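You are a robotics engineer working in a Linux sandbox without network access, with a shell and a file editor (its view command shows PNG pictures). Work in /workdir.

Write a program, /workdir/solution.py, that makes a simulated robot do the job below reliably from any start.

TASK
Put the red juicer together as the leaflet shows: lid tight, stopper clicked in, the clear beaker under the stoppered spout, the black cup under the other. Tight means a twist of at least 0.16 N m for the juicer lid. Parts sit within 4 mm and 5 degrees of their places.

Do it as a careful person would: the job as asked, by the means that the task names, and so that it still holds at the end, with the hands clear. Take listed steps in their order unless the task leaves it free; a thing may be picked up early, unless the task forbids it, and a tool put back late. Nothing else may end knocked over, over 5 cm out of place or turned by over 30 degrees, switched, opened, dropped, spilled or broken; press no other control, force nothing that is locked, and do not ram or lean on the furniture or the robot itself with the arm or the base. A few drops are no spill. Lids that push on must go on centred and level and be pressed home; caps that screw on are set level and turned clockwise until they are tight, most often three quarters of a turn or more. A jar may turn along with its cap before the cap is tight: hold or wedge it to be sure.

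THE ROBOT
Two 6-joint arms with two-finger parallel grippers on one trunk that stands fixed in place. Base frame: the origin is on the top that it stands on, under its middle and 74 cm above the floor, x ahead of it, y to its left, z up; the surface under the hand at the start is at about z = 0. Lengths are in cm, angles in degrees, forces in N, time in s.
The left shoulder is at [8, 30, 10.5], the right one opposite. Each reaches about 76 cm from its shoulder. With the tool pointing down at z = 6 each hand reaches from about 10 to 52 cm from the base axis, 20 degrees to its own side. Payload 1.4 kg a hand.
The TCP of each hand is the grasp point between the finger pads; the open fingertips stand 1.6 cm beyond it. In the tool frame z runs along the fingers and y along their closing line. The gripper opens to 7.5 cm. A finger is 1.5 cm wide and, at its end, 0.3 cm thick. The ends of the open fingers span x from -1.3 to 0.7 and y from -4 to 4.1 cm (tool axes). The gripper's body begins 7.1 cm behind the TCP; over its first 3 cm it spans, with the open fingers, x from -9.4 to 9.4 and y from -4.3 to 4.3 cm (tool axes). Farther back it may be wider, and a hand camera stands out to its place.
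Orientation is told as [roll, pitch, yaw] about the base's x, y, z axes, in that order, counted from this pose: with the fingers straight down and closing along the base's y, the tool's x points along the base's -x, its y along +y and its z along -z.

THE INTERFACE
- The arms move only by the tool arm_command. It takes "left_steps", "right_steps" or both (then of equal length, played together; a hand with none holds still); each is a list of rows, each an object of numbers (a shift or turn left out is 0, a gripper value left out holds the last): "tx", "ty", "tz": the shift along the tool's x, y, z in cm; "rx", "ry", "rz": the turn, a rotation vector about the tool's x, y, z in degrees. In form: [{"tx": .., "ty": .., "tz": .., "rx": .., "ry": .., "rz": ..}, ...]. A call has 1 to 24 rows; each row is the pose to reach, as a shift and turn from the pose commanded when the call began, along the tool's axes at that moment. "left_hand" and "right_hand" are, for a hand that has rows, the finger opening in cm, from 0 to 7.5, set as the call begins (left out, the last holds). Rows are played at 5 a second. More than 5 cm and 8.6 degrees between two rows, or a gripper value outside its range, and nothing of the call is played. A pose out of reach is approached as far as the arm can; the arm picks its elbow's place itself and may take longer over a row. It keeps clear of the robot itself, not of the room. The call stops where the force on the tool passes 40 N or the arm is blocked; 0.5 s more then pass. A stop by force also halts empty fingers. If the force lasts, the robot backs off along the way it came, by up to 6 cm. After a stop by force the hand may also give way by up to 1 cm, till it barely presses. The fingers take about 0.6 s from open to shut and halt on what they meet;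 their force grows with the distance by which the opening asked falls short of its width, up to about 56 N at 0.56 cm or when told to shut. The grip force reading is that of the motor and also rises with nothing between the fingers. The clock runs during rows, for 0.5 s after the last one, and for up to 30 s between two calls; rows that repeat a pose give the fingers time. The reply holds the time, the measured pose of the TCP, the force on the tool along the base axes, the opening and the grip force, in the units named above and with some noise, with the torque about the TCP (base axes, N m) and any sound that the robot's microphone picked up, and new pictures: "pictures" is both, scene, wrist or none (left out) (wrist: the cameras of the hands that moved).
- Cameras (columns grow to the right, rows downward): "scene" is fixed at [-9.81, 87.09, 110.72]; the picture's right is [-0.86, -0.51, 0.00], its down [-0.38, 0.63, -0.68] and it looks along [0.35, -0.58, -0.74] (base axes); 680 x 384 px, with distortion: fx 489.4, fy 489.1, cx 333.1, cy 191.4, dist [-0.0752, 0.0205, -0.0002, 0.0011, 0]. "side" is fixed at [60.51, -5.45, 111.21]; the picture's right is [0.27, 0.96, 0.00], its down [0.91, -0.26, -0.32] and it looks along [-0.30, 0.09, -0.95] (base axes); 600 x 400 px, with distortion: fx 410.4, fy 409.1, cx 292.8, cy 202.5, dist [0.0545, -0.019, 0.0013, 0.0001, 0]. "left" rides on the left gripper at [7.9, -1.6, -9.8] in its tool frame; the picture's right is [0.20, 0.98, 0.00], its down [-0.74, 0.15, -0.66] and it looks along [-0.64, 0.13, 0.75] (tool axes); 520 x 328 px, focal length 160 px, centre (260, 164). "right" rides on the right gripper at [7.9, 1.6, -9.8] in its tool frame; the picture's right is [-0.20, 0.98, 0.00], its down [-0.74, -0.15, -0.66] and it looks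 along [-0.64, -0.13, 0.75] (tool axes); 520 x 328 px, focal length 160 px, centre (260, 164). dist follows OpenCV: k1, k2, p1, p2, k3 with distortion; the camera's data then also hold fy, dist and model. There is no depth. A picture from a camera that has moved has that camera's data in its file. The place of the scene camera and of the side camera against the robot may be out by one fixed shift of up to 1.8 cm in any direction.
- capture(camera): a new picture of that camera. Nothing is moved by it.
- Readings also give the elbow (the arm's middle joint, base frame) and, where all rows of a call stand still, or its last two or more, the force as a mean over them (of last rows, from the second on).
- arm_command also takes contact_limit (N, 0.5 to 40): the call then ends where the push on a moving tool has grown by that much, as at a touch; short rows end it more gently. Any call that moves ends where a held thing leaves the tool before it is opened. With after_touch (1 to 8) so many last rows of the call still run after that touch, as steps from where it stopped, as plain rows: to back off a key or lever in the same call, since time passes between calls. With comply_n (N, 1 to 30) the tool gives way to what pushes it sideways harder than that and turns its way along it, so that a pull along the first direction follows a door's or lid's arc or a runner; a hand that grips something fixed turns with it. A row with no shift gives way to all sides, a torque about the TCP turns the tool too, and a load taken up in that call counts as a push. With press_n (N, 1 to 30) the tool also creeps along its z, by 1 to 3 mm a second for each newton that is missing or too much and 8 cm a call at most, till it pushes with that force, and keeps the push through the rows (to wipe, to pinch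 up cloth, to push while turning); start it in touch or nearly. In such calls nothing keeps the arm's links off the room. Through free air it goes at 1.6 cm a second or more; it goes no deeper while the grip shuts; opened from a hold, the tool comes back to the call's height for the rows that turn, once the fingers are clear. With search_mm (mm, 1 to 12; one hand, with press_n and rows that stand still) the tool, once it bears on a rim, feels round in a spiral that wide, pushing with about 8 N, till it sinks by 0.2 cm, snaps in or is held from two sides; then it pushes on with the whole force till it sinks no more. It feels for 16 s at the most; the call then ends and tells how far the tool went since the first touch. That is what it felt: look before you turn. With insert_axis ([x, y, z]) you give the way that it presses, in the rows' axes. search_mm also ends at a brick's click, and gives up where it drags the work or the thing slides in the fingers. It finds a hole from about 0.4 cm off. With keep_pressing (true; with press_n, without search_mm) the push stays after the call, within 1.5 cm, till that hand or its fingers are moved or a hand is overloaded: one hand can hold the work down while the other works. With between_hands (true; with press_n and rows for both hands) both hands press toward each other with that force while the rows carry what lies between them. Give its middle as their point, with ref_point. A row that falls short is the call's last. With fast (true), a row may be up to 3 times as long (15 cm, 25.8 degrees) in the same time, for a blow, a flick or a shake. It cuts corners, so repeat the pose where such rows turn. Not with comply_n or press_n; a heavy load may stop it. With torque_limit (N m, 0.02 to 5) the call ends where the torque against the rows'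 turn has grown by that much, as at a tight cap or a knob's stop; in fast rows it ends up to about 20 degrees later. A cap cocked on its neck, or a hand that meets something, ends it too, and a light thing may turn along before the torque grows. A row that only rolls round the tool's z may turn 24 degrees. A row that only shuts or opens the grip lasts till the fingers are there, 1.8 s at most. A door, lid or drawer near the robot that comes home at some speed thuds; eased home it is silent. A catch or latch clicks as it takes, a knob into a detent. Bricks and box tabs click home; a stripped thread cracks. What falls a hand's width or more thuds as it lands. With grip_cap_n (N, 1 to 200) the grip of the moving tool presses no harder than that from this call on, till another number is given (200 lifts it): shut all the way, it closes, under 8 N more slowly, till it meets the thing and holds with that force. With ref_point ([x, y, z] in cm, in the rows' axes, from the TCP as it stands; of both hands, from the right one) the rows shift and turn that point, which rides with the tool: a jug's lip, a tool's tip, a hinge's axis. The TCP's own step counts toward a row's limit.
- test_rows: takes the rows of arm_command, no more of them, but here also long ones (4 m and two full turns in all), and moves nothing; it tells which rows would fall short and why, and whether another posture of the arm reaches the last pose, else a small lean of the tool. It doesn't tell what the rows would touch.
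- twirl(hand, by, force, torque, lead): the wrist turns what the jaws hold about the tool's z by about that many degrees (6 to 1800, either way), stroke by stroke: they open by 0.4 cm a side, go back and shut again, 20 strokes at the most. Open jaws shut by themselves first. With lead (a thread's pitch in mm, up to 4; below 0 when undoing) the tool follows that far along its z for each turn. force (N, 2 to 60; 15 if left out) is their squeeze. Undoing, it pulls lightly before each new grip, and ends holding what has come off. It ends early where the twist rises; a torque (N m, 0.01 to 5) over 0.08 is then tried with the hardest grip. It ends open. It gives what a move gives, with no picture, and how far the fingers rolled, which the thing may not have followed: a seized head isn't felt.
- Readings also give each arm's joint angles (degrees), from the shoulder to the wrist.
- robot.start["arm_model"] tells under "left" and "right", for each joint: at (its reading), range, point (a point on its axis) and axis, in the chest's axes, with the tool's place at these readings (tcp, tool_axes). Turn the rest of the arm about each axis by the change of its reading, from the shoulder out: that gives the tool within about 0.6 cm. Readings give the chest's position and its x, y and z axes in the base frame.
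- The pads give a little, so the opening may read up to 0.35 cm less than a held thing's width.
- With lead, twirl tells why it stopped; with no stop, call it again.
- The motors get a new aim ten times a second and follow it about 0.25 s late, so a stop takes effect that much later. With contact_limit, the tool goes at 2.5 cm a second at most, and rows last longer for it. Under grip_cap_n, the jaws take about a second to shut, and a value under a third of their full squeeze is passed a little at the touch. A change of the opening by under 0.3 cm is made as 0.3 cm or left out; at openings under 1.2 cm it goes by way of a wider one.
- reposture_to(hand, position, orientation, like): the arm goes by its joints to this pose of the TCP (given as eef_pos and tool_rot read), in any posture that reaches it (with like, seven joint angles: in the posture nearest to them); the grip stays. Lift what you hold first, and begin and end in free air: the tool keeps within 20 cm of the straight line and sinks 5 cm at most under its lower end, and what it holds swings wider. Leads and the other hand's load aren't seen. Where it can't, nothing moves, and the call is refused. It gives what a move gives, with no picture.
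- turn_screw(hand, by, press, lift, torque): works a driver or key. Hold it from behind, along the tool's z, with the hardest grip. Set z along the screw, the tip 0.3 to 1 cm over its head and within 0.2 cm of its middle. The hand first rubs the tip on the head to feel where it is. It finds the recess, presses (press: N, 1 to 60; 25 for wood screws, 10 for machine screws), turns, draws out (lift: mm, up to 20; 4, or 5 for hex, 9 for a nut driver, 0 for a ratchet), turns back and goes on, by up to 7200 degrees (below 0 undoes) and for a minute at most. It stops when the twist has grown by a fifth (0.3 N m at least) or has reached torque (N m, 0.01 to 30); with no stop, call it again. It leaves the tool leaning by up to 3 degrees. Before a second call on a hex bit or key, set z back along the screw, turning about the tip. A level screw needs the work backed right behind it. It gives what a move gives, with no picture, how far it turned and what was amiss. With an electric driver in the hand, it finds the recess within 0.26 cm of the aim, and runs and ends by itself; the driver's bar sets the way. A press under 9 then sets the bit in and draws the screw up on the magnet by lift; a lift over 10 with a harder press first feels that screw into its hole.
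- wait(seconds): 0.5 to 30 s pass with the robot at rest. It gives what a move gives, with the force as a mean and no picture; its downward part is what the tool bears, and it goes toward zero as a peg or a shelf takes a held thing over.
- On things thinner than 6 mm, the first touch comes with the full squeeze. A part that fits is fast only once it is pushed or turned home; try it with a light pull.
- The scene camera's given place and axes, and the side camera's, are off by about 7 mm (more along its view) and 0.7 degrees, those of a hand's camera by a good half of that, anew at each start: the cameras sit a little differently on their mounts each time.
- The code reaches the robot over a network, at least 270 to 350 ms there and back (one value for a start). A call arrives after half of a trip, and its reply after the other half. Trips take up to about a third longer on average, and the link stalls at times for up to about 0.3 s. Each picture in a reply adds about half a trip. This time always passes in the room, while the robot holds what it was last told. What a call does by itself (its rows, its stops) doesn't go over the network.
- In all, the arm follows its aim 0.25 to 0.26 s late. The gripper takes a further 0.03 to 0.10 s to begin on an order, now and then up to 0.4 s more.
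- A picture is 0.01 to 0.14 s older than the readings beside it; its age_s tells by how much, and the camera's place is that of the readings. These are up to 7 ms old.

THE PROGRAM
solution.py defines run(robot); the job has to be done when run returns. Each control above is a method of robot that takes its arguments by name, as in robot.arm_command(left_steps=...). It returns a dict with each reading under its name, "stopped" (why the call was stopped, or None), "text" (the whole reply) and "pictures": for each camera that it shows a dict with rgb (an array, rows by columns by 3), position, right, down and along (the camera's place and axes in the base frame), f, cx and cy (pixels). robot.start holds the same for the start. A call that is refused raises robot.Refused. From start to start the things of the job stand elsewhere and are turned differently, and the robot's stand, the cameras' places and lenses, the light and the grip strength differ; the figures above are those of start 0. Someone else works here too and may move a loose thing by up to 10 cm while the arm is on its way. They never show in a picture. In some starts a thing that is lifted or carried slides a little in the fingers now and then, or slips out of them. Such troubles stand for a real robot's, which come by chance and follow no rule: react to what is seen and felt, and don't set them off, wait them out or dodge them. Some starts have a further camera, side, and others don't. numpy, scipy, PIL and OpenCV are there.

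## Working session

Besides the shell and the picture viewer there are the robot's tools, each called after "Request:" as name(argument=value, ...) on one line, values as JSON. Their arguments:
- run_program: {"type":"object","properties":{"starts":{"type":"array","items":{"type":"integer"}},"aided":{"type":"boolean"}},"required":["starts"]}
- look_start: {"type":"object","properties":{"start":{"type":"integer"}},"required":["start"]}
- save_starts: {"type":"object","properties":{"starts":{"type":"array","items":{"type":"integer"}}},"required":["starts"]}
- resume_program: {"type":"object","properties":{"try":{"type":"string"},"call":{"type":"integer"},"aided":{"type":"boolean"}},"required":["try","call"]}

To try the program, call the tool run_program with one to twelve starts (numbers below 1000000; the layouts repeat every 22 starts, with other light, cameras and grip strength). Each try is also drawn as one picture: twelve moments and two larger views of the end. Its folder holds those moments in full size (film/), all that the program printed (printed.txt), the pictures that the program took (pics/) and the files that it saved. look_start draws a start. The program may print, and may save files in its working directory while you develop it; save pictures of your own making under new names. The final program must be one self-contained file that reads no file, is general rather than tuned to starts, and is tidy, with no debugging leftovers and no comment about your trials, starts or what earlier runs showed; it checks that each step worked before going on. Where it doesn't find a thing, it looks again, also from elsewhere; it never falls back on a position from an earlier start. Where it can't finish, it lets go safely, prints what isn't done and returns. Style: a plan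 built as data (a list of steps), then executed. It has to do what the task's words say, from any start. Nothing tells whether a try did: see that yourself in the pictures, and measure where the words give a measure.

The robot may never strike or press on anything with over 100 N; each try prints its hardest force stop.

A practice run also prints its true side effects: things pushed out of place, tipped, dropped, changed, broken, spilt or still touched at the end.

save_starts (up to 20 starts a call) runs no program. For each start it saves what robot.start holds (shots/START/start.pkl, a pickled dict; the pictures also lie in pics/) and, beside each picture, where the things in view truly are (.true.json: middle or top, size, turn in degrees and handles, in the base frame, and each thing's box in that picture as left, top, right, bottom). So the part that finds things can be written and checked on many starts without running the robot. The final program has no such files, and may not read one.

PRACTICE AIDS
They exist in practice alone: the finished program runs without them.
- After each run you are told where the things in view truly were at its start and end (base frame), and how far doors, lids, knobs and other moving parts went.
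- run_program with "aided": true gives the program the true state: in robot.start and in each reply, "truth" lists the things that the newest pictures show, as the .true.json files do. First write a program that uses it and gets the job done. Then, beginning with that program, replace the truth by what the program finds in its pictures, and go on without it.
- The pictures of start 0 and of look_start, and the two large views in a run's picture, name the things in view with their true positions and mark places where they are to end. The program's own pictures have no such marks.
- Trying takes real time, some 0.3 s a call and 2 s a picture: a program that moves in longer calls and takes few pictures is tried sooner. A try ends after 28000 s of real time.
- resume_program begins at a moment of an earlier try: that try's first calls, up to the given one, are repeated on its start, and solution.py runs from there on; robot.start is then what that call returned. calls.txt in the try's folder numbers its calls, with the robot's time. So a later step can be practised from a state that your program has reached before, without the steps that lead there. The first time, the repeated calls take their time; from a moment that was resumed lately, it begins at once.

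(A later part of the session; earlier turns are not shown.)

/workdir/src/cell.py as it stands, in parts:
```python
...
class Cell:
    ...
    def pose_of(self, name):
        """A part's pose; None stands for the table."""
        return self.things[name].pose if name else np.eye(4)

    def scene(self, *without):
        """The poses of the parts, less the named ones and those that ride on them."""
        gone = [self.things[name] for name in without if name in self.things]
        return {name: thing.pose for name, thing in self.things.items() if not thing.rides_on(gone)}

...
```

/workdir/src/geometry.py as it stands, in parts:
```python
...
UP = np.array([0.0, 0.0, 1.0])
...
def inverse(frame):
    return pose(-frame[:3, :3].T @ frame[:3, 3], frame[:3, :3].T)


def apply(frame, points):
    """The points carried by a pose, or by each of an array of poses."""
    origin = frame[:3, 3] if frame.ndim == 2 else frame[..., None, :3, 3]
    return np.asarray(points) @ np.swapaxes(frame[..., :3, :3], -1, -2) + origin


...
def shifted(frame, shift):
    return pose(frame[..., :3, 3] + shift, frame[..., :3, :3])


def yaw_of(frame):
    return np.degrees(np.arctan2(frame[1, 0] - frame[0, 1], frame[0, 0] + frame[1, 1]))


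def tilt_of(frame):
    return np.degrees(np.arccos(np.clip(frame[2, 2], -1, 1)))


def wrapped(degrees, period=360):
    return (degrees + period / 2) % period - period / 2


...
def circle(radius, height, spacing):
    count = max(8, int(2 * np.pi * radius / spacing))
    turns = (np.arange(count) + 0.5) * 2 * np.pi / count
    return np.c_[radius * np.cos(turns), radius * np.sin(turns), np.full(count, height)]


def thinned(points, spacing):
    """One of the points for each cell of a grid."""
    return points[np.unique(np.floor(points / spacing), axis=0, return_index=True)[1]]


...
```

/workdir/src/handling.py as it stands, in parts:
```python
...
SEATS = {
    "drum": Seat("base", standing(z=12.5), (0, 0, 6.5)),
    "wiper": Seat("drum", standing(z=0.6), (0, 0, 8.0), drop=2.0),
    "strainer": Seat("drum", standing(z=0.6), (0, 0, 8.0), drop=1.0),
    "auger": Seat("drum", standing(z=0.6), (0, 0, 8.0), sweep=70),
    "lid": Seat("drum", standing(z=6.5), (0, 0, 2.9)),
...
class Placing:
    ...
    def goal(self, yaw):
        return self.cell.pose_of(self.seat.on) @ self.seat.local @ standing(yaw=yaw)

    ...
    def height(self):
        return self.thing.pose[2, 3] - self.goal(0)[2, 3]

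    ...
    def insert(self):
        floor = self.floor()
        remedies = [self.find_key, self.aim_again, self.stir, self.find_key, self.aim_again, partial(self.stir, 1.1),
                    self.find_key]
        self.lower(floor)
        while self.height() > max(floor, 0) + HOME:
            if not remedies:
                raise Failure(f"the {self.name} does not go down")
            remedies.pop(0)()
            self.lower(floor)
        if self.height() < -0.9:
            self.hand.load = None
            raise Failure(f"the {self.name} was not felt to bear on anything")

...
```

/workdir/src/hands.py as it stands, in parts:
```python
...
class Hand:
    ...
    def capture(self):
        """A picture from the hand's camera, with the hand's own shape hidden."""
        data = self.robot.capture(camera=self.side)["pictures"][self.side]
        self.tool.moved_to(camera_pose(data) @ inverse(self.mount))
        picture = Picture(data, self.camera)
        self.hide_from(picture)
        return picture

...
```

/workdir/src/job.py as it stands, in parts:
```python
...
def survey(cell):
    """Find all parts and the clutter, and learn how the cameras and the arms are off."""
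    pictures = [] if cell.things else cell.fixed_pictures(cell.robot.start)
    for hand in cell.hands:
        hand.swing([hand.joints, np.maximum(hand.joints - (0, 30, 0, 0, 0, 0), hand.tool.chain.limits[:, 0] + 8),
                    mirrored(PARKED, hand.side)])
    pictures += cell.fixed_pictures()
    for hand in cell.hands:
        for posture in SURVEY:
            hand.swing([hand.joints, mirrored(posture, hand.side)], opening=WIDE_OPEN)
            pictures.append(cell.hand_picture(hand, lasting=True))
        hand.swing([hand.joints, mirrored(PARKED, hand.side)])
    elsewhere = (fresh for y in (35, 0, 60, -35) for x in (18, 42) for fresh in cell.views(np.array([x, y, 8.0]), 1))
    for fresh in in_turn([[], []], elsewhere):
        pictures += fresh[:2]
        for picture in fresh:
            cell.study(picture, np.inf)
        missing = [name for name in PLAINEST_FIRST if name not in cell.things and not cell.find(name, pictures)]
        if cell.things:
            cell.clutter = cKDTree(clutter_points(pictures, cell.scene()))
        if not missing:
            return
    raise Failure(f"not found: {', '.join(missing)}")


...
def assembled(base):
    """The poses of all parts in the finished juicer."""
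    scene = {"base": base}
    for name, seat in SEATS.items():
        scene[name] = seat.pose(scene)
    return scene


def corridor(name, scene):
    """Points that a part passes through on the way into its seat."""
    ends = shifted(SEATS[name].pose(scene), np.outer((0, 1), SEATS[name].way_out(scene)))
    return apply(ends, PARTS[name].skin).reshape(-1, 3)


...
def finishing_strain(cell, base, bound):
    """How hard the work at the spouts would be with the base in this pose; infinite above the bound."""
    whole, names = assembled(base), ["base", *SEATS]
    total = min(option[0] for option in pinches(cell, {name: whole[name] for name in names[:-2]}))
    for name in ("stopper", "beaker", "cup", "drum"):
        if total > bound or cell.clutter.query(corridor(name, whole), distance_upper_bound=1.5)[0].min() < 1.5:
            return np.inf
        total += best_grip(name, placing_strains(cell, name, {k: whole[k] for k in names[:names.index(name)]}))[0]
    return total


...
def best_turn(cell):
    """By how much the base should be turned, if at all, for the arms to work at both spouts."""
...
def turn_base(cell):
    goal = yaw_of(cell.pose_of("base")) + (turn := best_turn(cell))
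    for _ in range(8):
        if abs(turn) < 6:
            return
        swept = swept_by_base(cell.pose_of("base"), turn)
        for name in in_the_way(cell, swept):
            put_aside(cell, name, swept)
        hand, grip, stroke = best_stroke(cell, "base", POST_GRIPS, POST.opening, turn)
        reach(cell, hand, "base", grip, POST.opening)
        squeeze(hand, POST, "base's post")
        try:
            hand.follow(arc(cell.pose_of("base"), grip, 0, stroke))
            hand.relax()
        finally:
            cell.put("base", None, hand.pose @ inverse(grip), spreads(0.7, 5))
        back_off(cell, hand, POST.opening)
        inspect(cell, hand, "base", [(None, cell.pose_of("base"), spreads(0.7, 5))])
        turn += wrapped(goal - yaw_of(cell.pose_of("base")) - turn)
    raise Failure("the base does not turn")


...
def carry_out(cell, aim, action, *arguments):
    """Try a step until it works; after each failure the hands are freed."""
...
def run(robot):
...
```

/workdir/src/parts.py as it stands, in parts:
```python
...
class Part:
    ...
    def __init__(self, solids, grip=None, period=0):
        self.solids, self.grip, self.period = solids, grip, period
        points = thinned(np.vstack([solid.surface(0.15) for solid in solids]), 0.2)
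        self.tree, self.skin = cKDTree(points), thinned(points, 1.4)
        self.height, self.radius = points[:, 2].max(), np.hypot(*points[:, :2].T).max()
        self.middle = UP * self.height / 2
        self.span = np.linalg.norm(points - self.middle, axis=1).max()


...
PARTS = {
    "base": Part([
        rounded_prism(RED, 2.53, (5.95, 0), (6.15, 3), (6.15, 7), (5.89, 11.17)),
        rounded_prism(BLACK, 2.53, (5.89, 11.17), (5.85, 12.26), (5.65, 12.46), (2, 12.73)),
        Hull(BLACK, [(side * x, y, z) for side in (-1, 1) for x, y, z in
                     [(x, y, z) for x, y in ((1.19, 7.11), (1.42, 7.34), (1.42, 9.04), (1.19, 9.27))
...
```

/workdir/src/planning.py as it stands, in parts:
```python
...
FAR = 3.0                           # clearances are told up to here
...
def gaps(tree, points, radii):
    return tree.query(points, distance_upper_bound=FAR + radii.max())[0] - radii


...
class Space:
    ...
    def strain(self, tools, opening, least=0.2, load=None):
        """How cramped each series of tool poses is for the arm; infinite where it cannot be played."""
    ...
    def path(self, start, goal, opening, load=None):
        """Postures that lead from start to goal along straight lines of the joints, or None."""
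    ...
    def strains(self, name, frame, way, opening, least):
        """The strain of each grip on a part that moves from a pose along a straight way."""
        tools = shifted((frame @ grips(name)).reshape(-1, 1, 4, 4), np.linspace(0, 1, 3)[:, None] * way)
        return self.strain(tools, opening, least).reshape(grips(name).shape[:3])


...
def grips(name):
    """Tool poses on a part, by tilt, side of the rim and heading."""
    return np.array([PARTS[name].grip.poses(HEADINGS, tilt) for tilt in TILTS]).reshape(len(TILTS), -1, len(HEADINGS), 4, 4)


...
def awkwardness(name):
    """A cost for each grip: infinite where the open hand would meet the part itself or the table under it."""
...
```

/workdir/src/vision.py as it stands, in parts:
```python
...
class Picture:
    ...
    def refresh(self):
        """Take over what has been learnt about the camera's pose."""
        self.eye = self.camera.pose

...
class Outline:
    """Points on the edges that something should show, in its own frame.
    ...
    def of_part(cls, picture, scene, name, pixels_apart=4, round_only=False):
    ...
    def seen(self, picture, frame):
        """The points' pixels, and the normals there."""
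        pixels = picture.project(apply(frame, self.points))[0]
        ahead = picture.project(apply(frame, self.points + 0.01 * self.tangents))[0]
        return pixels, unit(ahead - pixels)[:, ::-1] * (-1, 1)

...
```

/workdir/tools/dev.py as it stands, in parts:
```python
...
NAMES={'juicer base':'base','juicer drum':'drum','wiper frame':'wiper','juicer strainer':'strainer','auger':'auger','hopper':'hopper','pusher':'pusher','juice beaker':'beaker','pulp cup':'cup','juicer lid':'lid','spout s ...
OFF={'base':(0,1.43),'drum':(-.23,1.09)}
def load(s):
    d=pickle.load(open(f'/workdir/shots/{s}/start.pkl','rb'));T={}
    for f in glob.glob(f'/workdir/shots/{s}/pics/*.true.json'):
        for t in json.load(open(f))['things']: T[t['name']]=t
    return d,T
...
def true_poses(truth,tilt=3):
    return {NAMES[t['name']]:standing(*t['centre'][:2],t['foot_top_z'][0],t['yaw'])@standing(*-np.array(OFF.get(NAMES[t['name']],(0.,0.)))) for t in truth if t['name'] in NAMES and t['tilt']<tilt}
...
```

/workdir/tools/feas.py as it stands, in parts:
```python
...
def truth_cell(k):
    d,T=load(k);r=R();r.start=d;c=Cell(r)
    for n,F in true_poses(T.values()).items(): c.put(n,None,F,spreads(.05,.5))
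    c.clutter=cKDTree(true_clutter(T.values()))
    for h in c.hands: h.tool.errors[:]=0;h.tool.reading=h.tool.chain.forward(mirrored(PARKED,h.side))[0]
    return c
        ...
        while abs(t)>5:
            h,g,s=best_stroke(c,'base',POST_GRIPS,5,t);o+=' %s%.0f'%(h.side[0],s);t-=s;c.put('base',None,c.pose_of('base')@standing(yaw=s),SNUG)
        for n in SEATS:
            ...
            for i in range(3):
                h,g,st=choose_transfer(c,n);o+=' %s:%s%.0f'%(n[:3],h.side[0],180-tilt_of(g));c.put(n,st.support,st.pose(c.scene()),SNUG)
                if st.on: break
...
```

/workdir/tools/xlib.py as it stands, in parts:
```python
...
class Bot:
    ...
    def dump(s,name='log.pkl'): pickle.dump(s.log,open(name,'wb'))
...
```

```bash
cd /workdir && cat > /tmp/a.py <<'E'
from dev import *
for k in (0,17,4,16):
    d,T=load(k)
    print(k,[(n,t['centre'],t['size'],t['yaw'],t['tilt']) for n,t in T.items() if n not in NAMES])
E
tools/py /tmp/a.py
```

```text
0 [('leaflet', [61.9, 29.0, 13.3], [42.0, 19.3, 26.5], -90.0, 0), ('beet shot bottle', [37.0, -51.5, 4.1], [3.5, 3.5, 8.2], -121.0, 0), ('berry shot bottle', [45.5, -52.0, 4.1], [3.5, 3.5, 8.2], -80.0, 0), ('carrot shot bottle', [28.5, -51.0, 4.1], [3.5, 3.5, 8.2], -84.0, 0), ('melon shot bottle', [43.0, -59.2, 4.1], [3.5, 3.5, 8.2], -113.0, 0)]
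17 [('beet shot bottle', [37.0, -46.5, 4.1], [3.5, 3.5, 8.2], -121.0, 0), ('berry shot bottle', [45.5, -47.0, 4.1], [3.5, 3.5, 8.2], -80.0, 0), ('carrot shot bottle', [28.5, -46.0, 4.1], [3.5, 3.5, 8.2], -84.0, 0), ('leaflet', [61.9, 34.0, 13.3], [42.0, 19.3, 26.5], -90.0, 0), ('melon shot bottle', [43.0, -54.2, 4.1], [3.5, 3.5, 8.2], -113.0, 0)]
4 [('beet shot bottle', [37.0, -46.5, 4.1], [3.5, 3.5, 8.2], -121.0, 0), ('berry shot bottle', [45.5, -47.0, 4.1], [3.5, 3.5, 8.2], -80.0, 0), ('carrot shot bottle', [28.5, -46.0, 4.1], [3.5, 3.5, 8.2], -84.0, 0), ('leaflet', [61.9, 34.0, 13.3], [42.0, 19.3, 26.5], -90.0, 0), ('melon shot bottle', [43.0, -54.2, 4.1], [3.5, 3.5, 8.2], -113.0, 0)]
16 [('beet shot bottle', [37.0, -36.5, 4.1], [3.5, 3.5, 8.2], -121.0, 0), ('berry shot bottle', [45.5, -37.0, 4.1], [3.5, 3.5, 8.2], -80.0, 0), ('carrot shot bottle', [28.5, -36.0, 4.1], [3.5, 3.5, 8.2], -84.0, 0), ('melon shot bottle', [43.0, -44.2, 4.1], [3.5, 3.5, 8.2], -113.0, 0), ('coconut shot bottle', [34.0, -44.0, 4.1], [3.5, 3.5, 8.2], -117.0, 0)]
```

View /workdir/start0/pics/000_side.png

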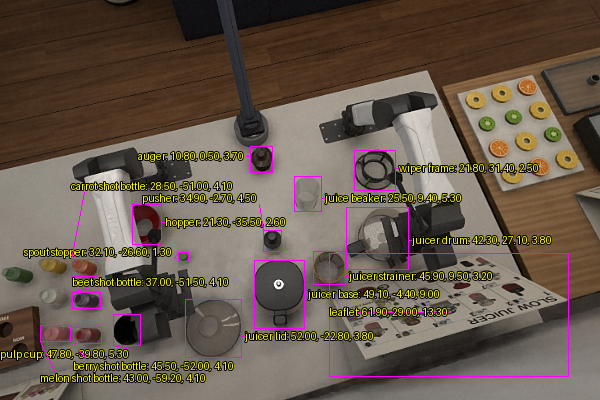

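```bash
cd /workdir && cat > /tmp/a.py <<'E'
from feas import *
import cProfile,pstats
c=truth_cell(3)
cProfile.run('print(best_turn(c))','/tmp/prof')
pstats.Stats('/tmp/prof').sort_stats('tottime').print_stats(8)
E
tools/py /tmp/a.py | cut -c1-150 | tail -18
```

```text
Sun Dec 27 16:32:37 2026    /tmp/prof

         296423 function calls in 42.209 seconds

   Ordered by: internal time
   List reduced from 186 to 8 due to restriction <8>

   ncalls  tottime  percall  cumtime  percall filename:lineno(function)
     1466   32.304    0.022   32.438    0.022 /workdir/src/planning.py:20(gaps)
      478    2.396    0.005    2.396    0.005 {built-in method scipy.spatial._distance_pybind.cdist_euclidean}
      239    2.168    0.009   39.605    0.166 /workdir/src/planning.py:60(clearance)
    10158    1.449    0.000    1.449    0.000 {method 'reduce' of 'numpy.ufunc' objects}
      239    1.292    0.005   33.114    0.139 /workdir/src/planning.py:49(gaps_to_things)
     2341    0.909    0.000    0.921    0.000 /workdir/src/geometry.py:46(apply)
     2195    0.454    0.000    0.516    0.000 /workdir/src/geometry.py:19(euler)
       24    0.182    0.008    0.220    0.009 /workdir/src/handling.py:332(in_the_way)
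```

```bash
cd /workdir && cat > /tmp/a.py <<'E'
from dev import *
from parts import *
rng=np.random.default_rng(0)
for n in ('drum','lid','base'):
    P=PARTS[n];pts=P.tree.data;q=rng.uniform(-1,1,(20000,3))*(P.radius+5,P.radius+5,P.height/2+5)+P.middle
    t0=time.process_time();d0=P.tree.query(q,distance_upper_bound=9.5)[0];print(n,len(pts),'%.3f'%(time.process_time()-t0))
    for kw in (dict(),dict(balanced_tree=False,compact_nodes=False),dict(balanced_tree=False,compact_nodes=False,leafsize=48)):
        T=cKDTree(pts,**kw)
        for eps in (0,.15,.4):
            t0=time.process_time();d=T.query(q,eps=eps,distance_upper_bound=20)[0];t=time.process_time()-t0
            m=d0<6;print('   ',list(kw),eps,'%.3f'%t,np.percentile((d-d0)[m],[90,99,100]))
E
tools/py /tmp/a.py | cut -c1-150
```

```text
drum 19593 0.198
    [] 0 0.291 [0. 0. 0.]
    [] 0.15 0.186 [0.02 0.22 0.65]
    [] 0.4 0.075 [0.14 0.65 2.12]
    ['balanced_tree', 'compact_nodes'] 0 0.076 [0. 0. 0.]
    ['balanced_tree', 'compact_nodes'] 0.15 0.027 [0.08 0.3  0.59]
    ['balanced_tree', 'compact_nodes'] 0.4 0.017 [0.27 0.88 1.98]
    ['balanced_tree', 'compact_nodes', 'leafsize'] 0 0.067 [0. 0. 0.]
    ['balanced_tree', 'compact_nodes', 'leafsize'] 0.15 0.026 [0.06 0.29 0.57]
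    ['balanced_tree', 'compact_nodes', 'leafsize'] 0.4 0.017 [0.25 0.86 1.98]
lid 11168 0.137
    [] 0 0.147 [0. 0. 0.]
    [] 0.15 0.080 [0.05 0.19 0.43]
    [] 0.4 0.053 [0.25 1.13 1.73]
    ['balanced_tree', 'compact_nodes'] 0 0.069 [0. 0. 0.]
    ['balanced_tree', 'compact_nodes'] 0.15 0.023 [0.09 0.38 0.71]
    ['balanced_tree', 'compact_nodes'] 0.4 0.015 [0.47 1.24 1.85]
    ['balanced_tree', 'compact_nodes', 'leafsize'] 0 0.055 [0. 0. 0.]
    ['balanced_tree', 'compact_nodes', 'leafsize'] 0.15 0.024 [0.05 0.21 0.38]
    ['balanced_tree', 'compact_nodes', 'leafsize'] 0.4 0.014 [0.34 1.24 1.85]
base 30403 0.247
    [] 0 0.243 [0. 0. 0.]
    [] 0.15 0.106 [0.01 0.18 0.52]
    [] 0.4 0.062 [0.1  0.49 1.33]
    ['balanced_tree', 'compact_nodes'] 0 0.115 [0. 0. 0.]
    ['balanced_tree', 'compact_nodes'] 0.15 0.042 [0.07 0.28 0.53]
    ['balanced_tree', 'compact_nodes'] 0.4 0.024 [0.2  0.72 1.26]
    ['balanced_tree', 'compact_nodes', 'leafsize'] 0 0.084 [0. 0. 0.]
    ['balanced_tree', 'compact_nodes', 'leafsize'] 0.15 0.041 [0.05 0.26 0.48]
    ['balanced_tree', 'compact_nodes', 'leafsize'] 0.4 0.026 [0.15 0.67 1.26]
```

```bash
cd /workdir && python - <<'E'
def sub(p,a,b):
    s=open(p).read();assert a in s,(p,a);open(p,'w').write(s.replace(a,b))
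sub('src/parts.py','''        self.tree, self.skin = cKDTree(points), thinned(points, 1.4)''','''        self.tree = cKDTree(points, leafsize=48, compact_nodes=False, balanced_tree=False)
        self.skin = thinned(points, 1.4)''')
sub('src/planning.py','tree.query(points, distance_upper_bound=FAR + radii.max())','tree.query(points, eps=0.05, distance_upper_bound=FAR + radii.max())')
sub('src/planning.py','''        tools = shifted((frame @ grips(name)).reshape(-1, 1, 4, 4), np.linspace(0, 1, 3)[:, None] * way)
        return self.strain(tools, opening, least).reshape(grips(name).shape[:3])''','''        result = np.full(awkwardness(name).shape, np.inf)
        usable = np.broadcast_to(np.isfinite(awkwardness(name)).any(-1, keepdims=True), result.shape)
        tools = shifted(frame @ grips(name)[usable][:, None], np.linspace(0, 1, 3)[:, None] * way)
        result[usable] = self.strain(tools, opening, least)
        return result''')
sub('src/job.py','''        if total > bound or cell.clutter.query(corridor(name, whole), distance_upper_bound=1.5)[0].min() < 1.5:
            return np.inf
        total += best_grip''','''        total += 20 * (cell.clutter.query(corridor(name, whole), distance_upper_bound=1.5)[0].min() < 1.5)
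        if total > bound:
            return np.inf
        total += best_grip''')
E
cat > tools/harness.py <<'E'
"""Dev wrapper: logs to dev.txt, overlays, checkpoints.  go(robot, resume=(run,step), upto=N)"""
import os
for k in('OPENBLAS_NUM_THREADS','OMP_NUM_THREADS'): os.environ[k]='1'
from dev import *
cv2.setNumThreads(1)
import job,handling,cell as cellmod,hands,traceback,functools,resource
from job import *
MODS=[job,handling,cellmod,hands]
class Proxy:
    def __init__(s,robot,n=0): s.r=robot;s.start=robot.start;s.n=n;s.truth={};s.t=0;s.note(robot.start);s.Refused=robot.Refused;s.log=[];s.last={}
    def note(s,r):
        for t in r.get('truth',[]) or []: s.truth[t['name']]=t
        s.fresh={t['name'] for t in r.get('truth',[]) or []};s.t=r.get('time_s',s.t)
    def __getattr__(s,k):
        if k.startswith('__') or k=='r': raise AttributeError(k)
        def f(**kw):
            r=getattr(s.r,k)(**kw);s.n+=1;s.note(r)
            if 'time_s' in r: s.last=r
            if r.get('stopped'): print('  STOP #%d'%s.n,r['stopped'])
            for x in r:
                if 'heard' in x or 'reach' in x: print('  NOTE #%d'%s.n,x,r[x])
            s.log.append((s.n,k,kw,{a:b for a,b in r.items() if a not in('pictures','text')}));return r
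        return f
    def __getstate__(s): return dict(n=s.n,truth=s.truth,start=s.start,log=[],t=s.t,last={},fresh=set())
C=None
def fm(a,n=1): return '('+' '.join('%.*f'%(n,x) for x in np.ravel(a))+')'
def overlay(c,p,tag,ag):
    im=cv2.resize(np.uint8(np.clip(p.image*.8,0,1)**.7*255),None,fx=1.5,fy=1.5,interpolation=cv2.INTER_CUBIC);sc=c.scene();p.refresh()
    for n in ag:
        o=Outline.of_part(p,sc,n,7)
        if len(o.points):
            for q in (o.seen(p,sc[n])[0]+.5)*1.5-.5: cv2.circle(im,np.int32(q*4),3,(0,255,255) if ag[n]>CONFIRMED else (255,0,255),-1,cv2.LINE_AA,2)
    if p.size[0]==520: im=np.ascontiguousarray(im[::-1,::-1])
    cv2.putText(im,tag,(5,18),0,.55,(255,255,0));cv2.imwrite('ov_%s.jpg'%tag.split()[0],im[...,::-1],[1,88])
INV={v:k for k,v in NAMES.items()}
def rel(c,n,ref):
    """estimated and true pose of n in ref"""
    R=c.robot;T=true_poses(R.truth.values(),99)
    if n not in T or ref not in T or n not in c.things or ref not in c.things: return ''
    a=inverse(T[ref])@T[n];b=inverse(c.pose_of(ref))@c.pose_of(n);P=PARTS[n].period
    mid=apply(b,PARTS[n].middle)[:2]-apply(a,PARTS[n].middle)[:2] if n not in OFF else (b-a)[:2,3]
    return '%s%s true%s%s t%s err%s%s t%.0f'%(n[:3],'' if INV[n] in R.fresh else '?',fm(a[:3,3]),' y%.0f'%wrapped(yaw_of(a),P) if P else '',R.truth[INV[n]]['tilt'],fm([*mid,b[2,3]-a[2,3]]),' y%.0f'%wrapped(yaw_of(b)-yaw_of(a),P) if P else '',tilt_of(b))
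def patch(owner,name,before=None,after=None):
    f=getattr(owner,name)
    @functools.wraps(f)
    def g(*a,**k):
        if before: before(*a,**k)
        r=f(*a,**k)
        if after: after(r,*a,**k)
        return r
    setattr(owner,name,g)
    if owner in MODS:
        for m in MODS:
            if getattr(m,name,None) is f: setattr(m,name,g)
def N(): return '#%d'%C.robot.n
def studied(ag,c,p,within=0):
    c.nl=getattr(c,'nl',0)+1;held=[h.load for h in c.hands if h.load]
    print('  L%d %s'%(c.nl,N()),' '.join('%s%.0f'%(n[:3],100*a) for n,a in ag.items()),*['| '+rel(c,n,'base') for n in held]);overlay(c,p,'%03d %s'%(c.nl,N()),ag)
patch(Cell,'study',after=studied)
def found(r,c,name,pics):
    if not r or C.step: print('  find',N(),name,r,fm(c.pose_of(name)[:2,3]) if r else '')
patch(Cell,'find',after=found)
patch(Cell,'locate',lambda c,n:print('  locate',N(),n))
patch(handling,'transfer',lambda c,n,h,g,s:print(' transfer',N(),n,h.side,'tilt%.0f'%(180-tilt_of(g)),'from',fm(c.pose_of(n)[:3,3],0),'to',s.on or fm(s.local[:2,3],0)))
patch(handling,'put_aside',lambda c,n,a:print(' aside',N(),n))
patch(handling,'inspect',after=lambda r,c,h,n,g:print('  inspected',N(),rel(c,n,'base')))
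patch(handling,'squeeze',after=lambda r,h,g,n:print('  squeeze',N(),n,h.opening))
patch(handling,'let_go',lambda c:print(' let_go',N()))
patch(job,'best_turn',after=lambda r,c:print('  best_turn',r,'base',fm(c.pose_of('base')[:2,3],0),'%.0f'%yaw_of(c.pose_of('base')),'cpu%.0f'%time.process_time()))
patch(job,'best_stroke',after=lambda r,*a:print('  stroke',N(),r[0].side,'tilt%.0f'%(180-tilt_of(r[1])),r[2]))
patch(job,'wind_up',after=lambda r,*a:print('  wind_up',N(),r))
def force(h): return fm(C.robot.last.get(h.side+'_force',[0]),0)
def lowered(r,p,floor,*a): print('  lower',N(),'h%.2f floor%.1f'%(p.height(),floor),'off',fm((p.thing.pose-p.goal(p.yaw))[:2,3],2),'F',force(p.hand))
patch(Placing,'lower',after=lowered)
for nm in('aim_again','stir','find_key'): patch(Placing,nm,after=lambda r,p,*a,nm=nm:print('  ',nm,N(),'h%.2f'%p.height()))
def status(c,args):
    for n in (args or ['base'])[:1]:
        if n!='base': print('   =',rel(c,n,'base'))
def final(c):
    R=c.robot
    for cam in c.cameras: R.capture(camera=cam)
    T=true_poses(R.truth.values(),99)
    if 'base' not in T: return
    whole=assembled(np.eye(4));out=[]
    for n in SEATS:
        if n not in T: out.append(n+'?');continue
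        d=inverse(whole[n])@inverse(T['base'])@T[n];P=PARTS[n].period;y=wrapped(yaw_of(d),P) if P else 0;t=R.truth[INV[n]]['tilt']
        bad=np.linalg.norm(d[:3,3])>.35 or abs(y)>4 or t>4
        out.append(('!!' if bad else '')+n[:3]+(fm(d[:3,3])+'y%.0f t%d'%(y,t) if bad else '%.2f'%np.linalg.norm(d[:3,3])))
    print('FINAL',' '.join(out))
def go(robot,resume=None,upto=None,plan=None):
    global C
    t0=time.time();first=0;out=sys.stdout;sys.stdout=open('dev.txt','w',1);plan=(plan or job.PLAN)[:upto]
    if resume:
        c=pickle.load(open(glob.glob('/workdir/runs/%s*/ck%d.pkl'%resume)[0],'rb'));R=c.robot;R.r=robot;R.Refused=robot.Refused;first=resume[1]
    else: R=Proxy(robot);c=Cell(R)
    C=c;res='done'
    stamp=lambda:'call %d sim%.0f real%.0f cpu%.0f'%(R.n,R.t,time.time()-t0,time.process_time())
    try:
        for k,step in list(enumerate(plan))[first:]:
            c.step=k;pickle.dump(c,open('ck%d.pkl'%k,'wb'));print('STEP',k,step[1].__name__,*step[2:],stamp())
            if not job.carry_out(c,*step):
                res='GAVE UP at %d %s'%(k,step[0]);break
            status(c,step[2:])
        else: pickle.dump(c,open('ck%d.pkl'%len(plan),'wb'))
    except Exception: traceback.print_exc(file=sys.stdout);res='CRASH'
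    try: final(c)
    except Exception: traceback.print_exc(file=sys.stdout)
    print('END',res,stamp(),'MB%d'%(resource.getrusage(0).ru_maxrss/1024))
    pickle.dump(R.log,open('log.pkl','wb'));sys.stdout=out;print(res)
E
cat > solution.py <<'E'
import sys; sys.path.insert(0,'/workdir/tools')
from harness import go
def run(robot): go(robot)
E
(tools/py tools/feas.py 3 20 > /tmp/f1.txt &  tools/py tools/feas.py 0 11 > /tmp/f2.txt; wait); cat /tmp/f1.txt /tmp/f2.txt; tools/py -c "import harness"
```

```text
3 base(39,26) y179 f0=inf turn -75 f=13 t15[] l-66 l-9 dru:l55 wip:l40 str:l45 aug:l55 lid:l45 [l60/-90] hop:l55 pus:l60 sto:r50 [1.2] bea:l50 cup:l45 t22
20 base(40,35) y-160 f0=inf turn 75 f=14 t12[] l75 dru:l40 wip:l40 str:l45 aug:l55 lid:l45 [l60/-90] hop:l55 pus:l55 sto:l50 [3.0] bea:l50 cup:l35 t19
0 base(48,-4) y-102 f0=32 turn 15 f=11 t8[] r8 r8 dru:l60 wip:l55 str:r55 aug:r65 lid:r55 [r70/-90] hop:r60 pus:r70 sto:l50 [1.7] bea:l50 cup:r35 t14
11 base(40,34) y-90 f0=15 turn 0 f=15 t3 dru:l20 dru:l40 wip:l40 str:l45 aug:l55 lid:l45 [l60/-90] hop:l55 pus:l55 sto:l50 [inf] bea:l50 cup:l45 t10
```

Request:
run_program(starts=[0,4,1,12], aided=true)

```text
start 0: the program ran to its end; ended at 148 s after 42 calls; force stops 0; side effects: none; picture: runs/020_start0/film.png
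truly, at the start (base frame, cm): juicer base middle [49.1, -4.4, 9.0], turned -102.0 degrees; juicer drum middle [42.3, 27.1, 3.8], turned -81.0 degrees; wiper frame middle [21.8, 31.4, 2.5], turned -93.0 degrees; juicer strainer middle [45.9, 9.5, 3.2], turned 85.0 degrees; auger middle [10.8, 0.5, 3.7], turned -179.0 degrees; hopper middle [21.3, -35.5, 2.6], turned 32.0 degrees; pusher middle [34.9, -2.7, 4.5], turned 76.0 degrees; juice beaker middle [25.5, 9.4, 5.3], turned 44.0 degrees; pulp cup middle [47.8, -39.8, 5.3], turned -130.0 degrees; juicer lid middle [52.0, -22.8, 3.8], turned 178.0 degrees; spout stopper middle [32.1, -26.6, 1.3], turned 60.0 degrees; leaflet middle [61.9, 29.0, 13.3], turned -90.0 degrees; beet shot bottle middle [37.0, -51.5, 4.1], turned -121.0 degrees; berry shot bottle middle [45.5, -52.0, 4.1], turned -80.0 degrees; carrot shot bottle middle [28.5, -51.0, 4.1], turned -84.0 degrees; melon shot bottle middle [43.0, -59.2, 4.1], turned -113.0 degrees
truly, at the end (base frame, cm): juicer base middle [49.1, -4.4, 9.0], turned -102.0 degrees; juicer drum middle [42.3, 27.1, 3.8], turned -81.0 degrees; wiper frame middle [21.8, 31.4, 2.5], turned -93.0 degrees; juicer strainer middle [45.9, 9.5, 3.2], turned 85.0 degrees; auger middle [10.8, 0.5, 3.7], turned -179.0 degrees; hopper middle [21.3, -35.5, 2.6], turned 32.0 degrees; pusher middle [34.9, -2.7, 4.5], turned 76.0 degrees; juice beaker middle [25.5, 9.4, 5.3], turned 44.0 degrees; pulp cup middle [47.8, -39.8, 5.3], turned -130.0 degrees; juicer lid middle [52.0, -22.8, 3.8], turned 178.0 degrees; spout stopper middle [32.1, -26.6, 1.3], turned 60.0 degrees; carrot shot bottle middle [28.5, -51.0, 4.1], turned -84.0 degrees; ginger shot bottle middle [26.0, -58.5, 4.1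], turned -125.0 degrees
GAVE UP at 1 turn the base so that both spouts can be reached

start 4: the program ran to its end; ended at 699 s after 357 calls; force stops 0; side effects: none; picture: runs/020_start4/film.png
truly, at the start (base frame, cm): juicer base middle [50.0, -1.0, 9.0], turned 176.0 degrees; juicer drum middle [40.6, 24.7, 3.8], turned -94.0 degrees; wiper frame middle [22.3, 38.7, 2.5], turned 115.0 degrees; juicer strainer middle [30.5, 6.3, 3.2], turned -63.0 degrees; auger middle [28.8, -8.1, 3.7], turned 76.0 degrees; hopper middle [24.4, -24.6, 2.6], turned -83.0 degrees; pusher middle [11.1, -0.1, 4.5], turned -7.0 degrees; juice beaker middle [20.9, 21.2, 5.3], turned 115.0 degrees; pulp cup middle [36.6, -37.5, 5.3], turned -178.0 degrees; juicer lid middle [51.6, -22.2, 3.8], turned -40.0 degrees; spout stopper middle [16.9, -2.1, 1.3], turned -95.0 degrees; beet shot bottle middle [37.0, -46.5, 4.1], turned -121.0 degrees; berry shot bottle middle [45.5, -47.0, 4.1], turned -80.0 degrees; carrot shot bottle middle [28.5, -46.0, 4.1], turned -84.0 degrees; leaflet middle [61.9, 34.0, 13.3], turned -90.0 degrees; melon shot bottle middle [43.0, -54.2, 4.1], turned -113.0 degrees
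truly, at the end (base frame, cm): juicer base middle [49.6, 1.5, 9.0], turned 118.0 degrees; juicer drum middle [50.1, 1.4, 16.3], turned 117.0 degrees; wiper frame middle [51.1, 2.0, 15.6], turned 117.0 degrees; juicer strainer middle [51.1, 2.0, 16.3], turned -75.0 degrees; auger middle [50.9, 2.1, 16.8], turned 61.0 degrees; hopper middle [27.6, -0.7, 3.9], turned -100.0 degrees; pusher middle [11.1, -0.1, 4.5], turned -7.0 degrees; juice beaker middle [20.9, 21.2, 5.3], turned 115.0 degrees; pulp cup middle [36.3, -34.4, 3.3], turned 146.0 degrees; juicer lid middle [51.0, 2.1, 22.5], turned 36.0 degrees; spout stopper middle [16.9, -2.1, 1.3], turned -95.0 degrees; carrot shot bottle middle [28.5, -46.0, 4.1], turned -84.0 degrees; ginger shot bottle middle [26.0, -53.5, 4.1], turned -125.0 degrees; coconut shot bottle middle [34.0, -54.0, 4.1], turned -117.0 degrees; beet shot bottle middle [37.0, -46.5, 4.1], turned -121.0 degrees; kale shot bottle middle [26.0, -62.0, 4.1], turned -88.0 degrees
GAVE UP at 8 set the hopper on

start 1: the program ran to its end; ended at 790 s after 430 calls; force stops 0; side effects: none; picture: runs/020_start1/film.png
truly, at the start (base frame, cm): juicer base middle [37.2, 3.6, 9.0], turned 34.0 degrees; juicer drum middle [43.3, 32.7, 3.8], turned -87.0 degrees; wiper frame middle [20.9, 35.2, 2.5], turned 166.0 degrees; juicer strainer middle [20.2, 4.1, 3.2], turned 50.0 degrees; auger middle [28.6, 21.3, 3.7], turned -33.0 degrees; hopper middle [23.2, -22.7, 2.6], turned -22.0 degrees; pusher middle [21.6, -6.2, 4.5], turned 7.0 degrees; juice beaker middle [17.3, 18.1, 5.3], turned -75.0 degrees; pulp cup middle [38.8, -32.9, 5.3], turned -71.0 degrees; juicer lid middle [46.1, -18.0, 3.8], turned 20.0 degrees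; spout stopper middle [43.4, -41.4, 1.3], turned -41.0 degrees; beet shot bottle middle [37.0, -46.5, 4.1], turned -121.0 degrees; berry shot bottle middle [45.5, -47.0, 4.1], turned -80.0 degrees; leaflet middle [61.9, 34.0, 13.3], turned -90.0 degrees; carrot shot bottle middle [28.5, -46.0, 4.1], turned -84.0 degrees; melon shot bottle middle [43.0, -54.2, 4.1], turned -113.0 degrees
truly, at the end (base frame, cm): juicer base middle [37.2, 3.6, 9.0], turned 34.0 degrees; juicer drum middle [37.3, 3.2, 16.3], turned 34.0 degrees; wiper frame middle [38.1, 2.4, 15.6], turned 34.0 degrees; juicer strainer middle [38.2, 2.4, 16.3], turned 35.0 degrees; auger middle [38.1, 2.4, 16.8], turned -86.0 degrees; hopper middle [38.2, 2.3, 26.9], turned -14.0 degrees; pusher middle [38.1, 2.3, 25.8], turned 9.0 degrees; juice beaker middle [17.3, 18.1, 5.3], turned -75.0 degrees; pulp cup middle [38.8, -32.9, 5.3], turned -71.0 degrees; juicer lid middle [38.1, 2.4, 22.5], turned 124.0 degrees; spout stopper middle [43.4, -41.4, 1.3], turned -41.0 degrees; carrot shot bottle middle [28.5, -46.0, 4.1], turned -84.0 degrees; ginger shot bottle middle [26.0, -53.5, 4.1], turned -125.0 degrees; coconut shot bottle middle [34.0, -54.0, 4.1], turned -117.0 degrees; beet shot bottle middle [37.0, -46.5, 4.1], turned -121.0 degrees; kale shot bottle middle [26.0, -62.0, 4.1], turned -88.0 degrees
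GAVE UP at 10 click the stopper in

start 12: the program ran to its end; ended at 647 s after 353 calls; force stops 0; side effects: none; picture: runs/020_start12/film.png
truly, at the start (base frame, cm): juicer base middle [38.7, 14.6, 9.0], turned -83.0 degrees; juicer drum middle [40.5, 42.4, 3.8], turned -99.0 degrees; wiper frame middle [18.8, 52.2, 2.5], turned 108.0 degrees; juicer strainer middle [16.8, 19.1, 3.2], turned -31.0 degrees; auger middle [15.2, 5.9, 3.7], turned -152.0 degrees; hopper middle [26.2, -18.1, 2.6], turned -103.0 degrees; pusher middle [27.6, -3.6, 4.5], turned 8.0 degrees; juice beaker middle [24.6, 35.9, 5.3], turned -133.0 degrees; pulp cup middle [42.7, -24.6, 5.3], turned -92.0 degrees; juicer lid middle [52.7, -6.0, 3.8], turned 37.0 degrees; spout stopper middle [15.6, -21.8, 1.3], turned 100.0 degrees; beet shot bottle middle [37.0, -36.5, 4.1], turned -121.0 degrees; berry shot bottle middle [45.5, -37.0, 4.1], turned -80.0 degrees; carrot shot bottle middle [28.5, -36.0, 4.1], turned -84.0 degrees; melon shot bottle middle [43.0, -44.2, 4.1], turned -113.0 degrees; coconut shot bottle middle [34.0, -44.0, 4.1], turned -117.0 degrees
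truly, at the end (base frame, cm): juicer base middle [38.7, 14.6, 9.0], turned -83.0 degrees; juicer drum middle [38.4, 14.9, 16.3], turned -84.0 degrees; wiper frame middle [37.3, 14.5, 15.6], turned 96.0 degrees; juicer strainer middle [37.3, 14.6, 16.3], turned -66.0 degrees; auger middle [37.3, 14.4, 16.8], turned 159.0 degrees; hopper middle [37.4, 14.5, 26.9], turned -98.0 degrees; pusher middle [37.3, 14.4, 25.8], turned 48.0 degrees; juice beaker middle [24.6, 35.9, 5.3], turned -133.0 degrees; pulp cup middle [42.7, -24.6, 5.3], turned -92.0 degrees; juicer lid middle [37.3, 14.5, 22.5], turned 89.0 degrees; spout stopper middle [12.5, -18.7, 1.3], turned -10.0 degrees; kale shot bottle middle [26.0, -52.0, 4.1], turned -88.0 degrees; ginger shot bottle middle [26.0, -43.5, 4.1], turned -125.0 degrees; coconut shot bottle middle [34.0, -44.0, 4.1], turned -117.0 degrees; carrot shot bottle middle [28.5, -36.0, 4.1], turned -84.0 degrees; beet shot bottle middle [37.0, -36.5, 4.1], turned -121.0 degrees
GAVE UP at 10 click the stopper in
```

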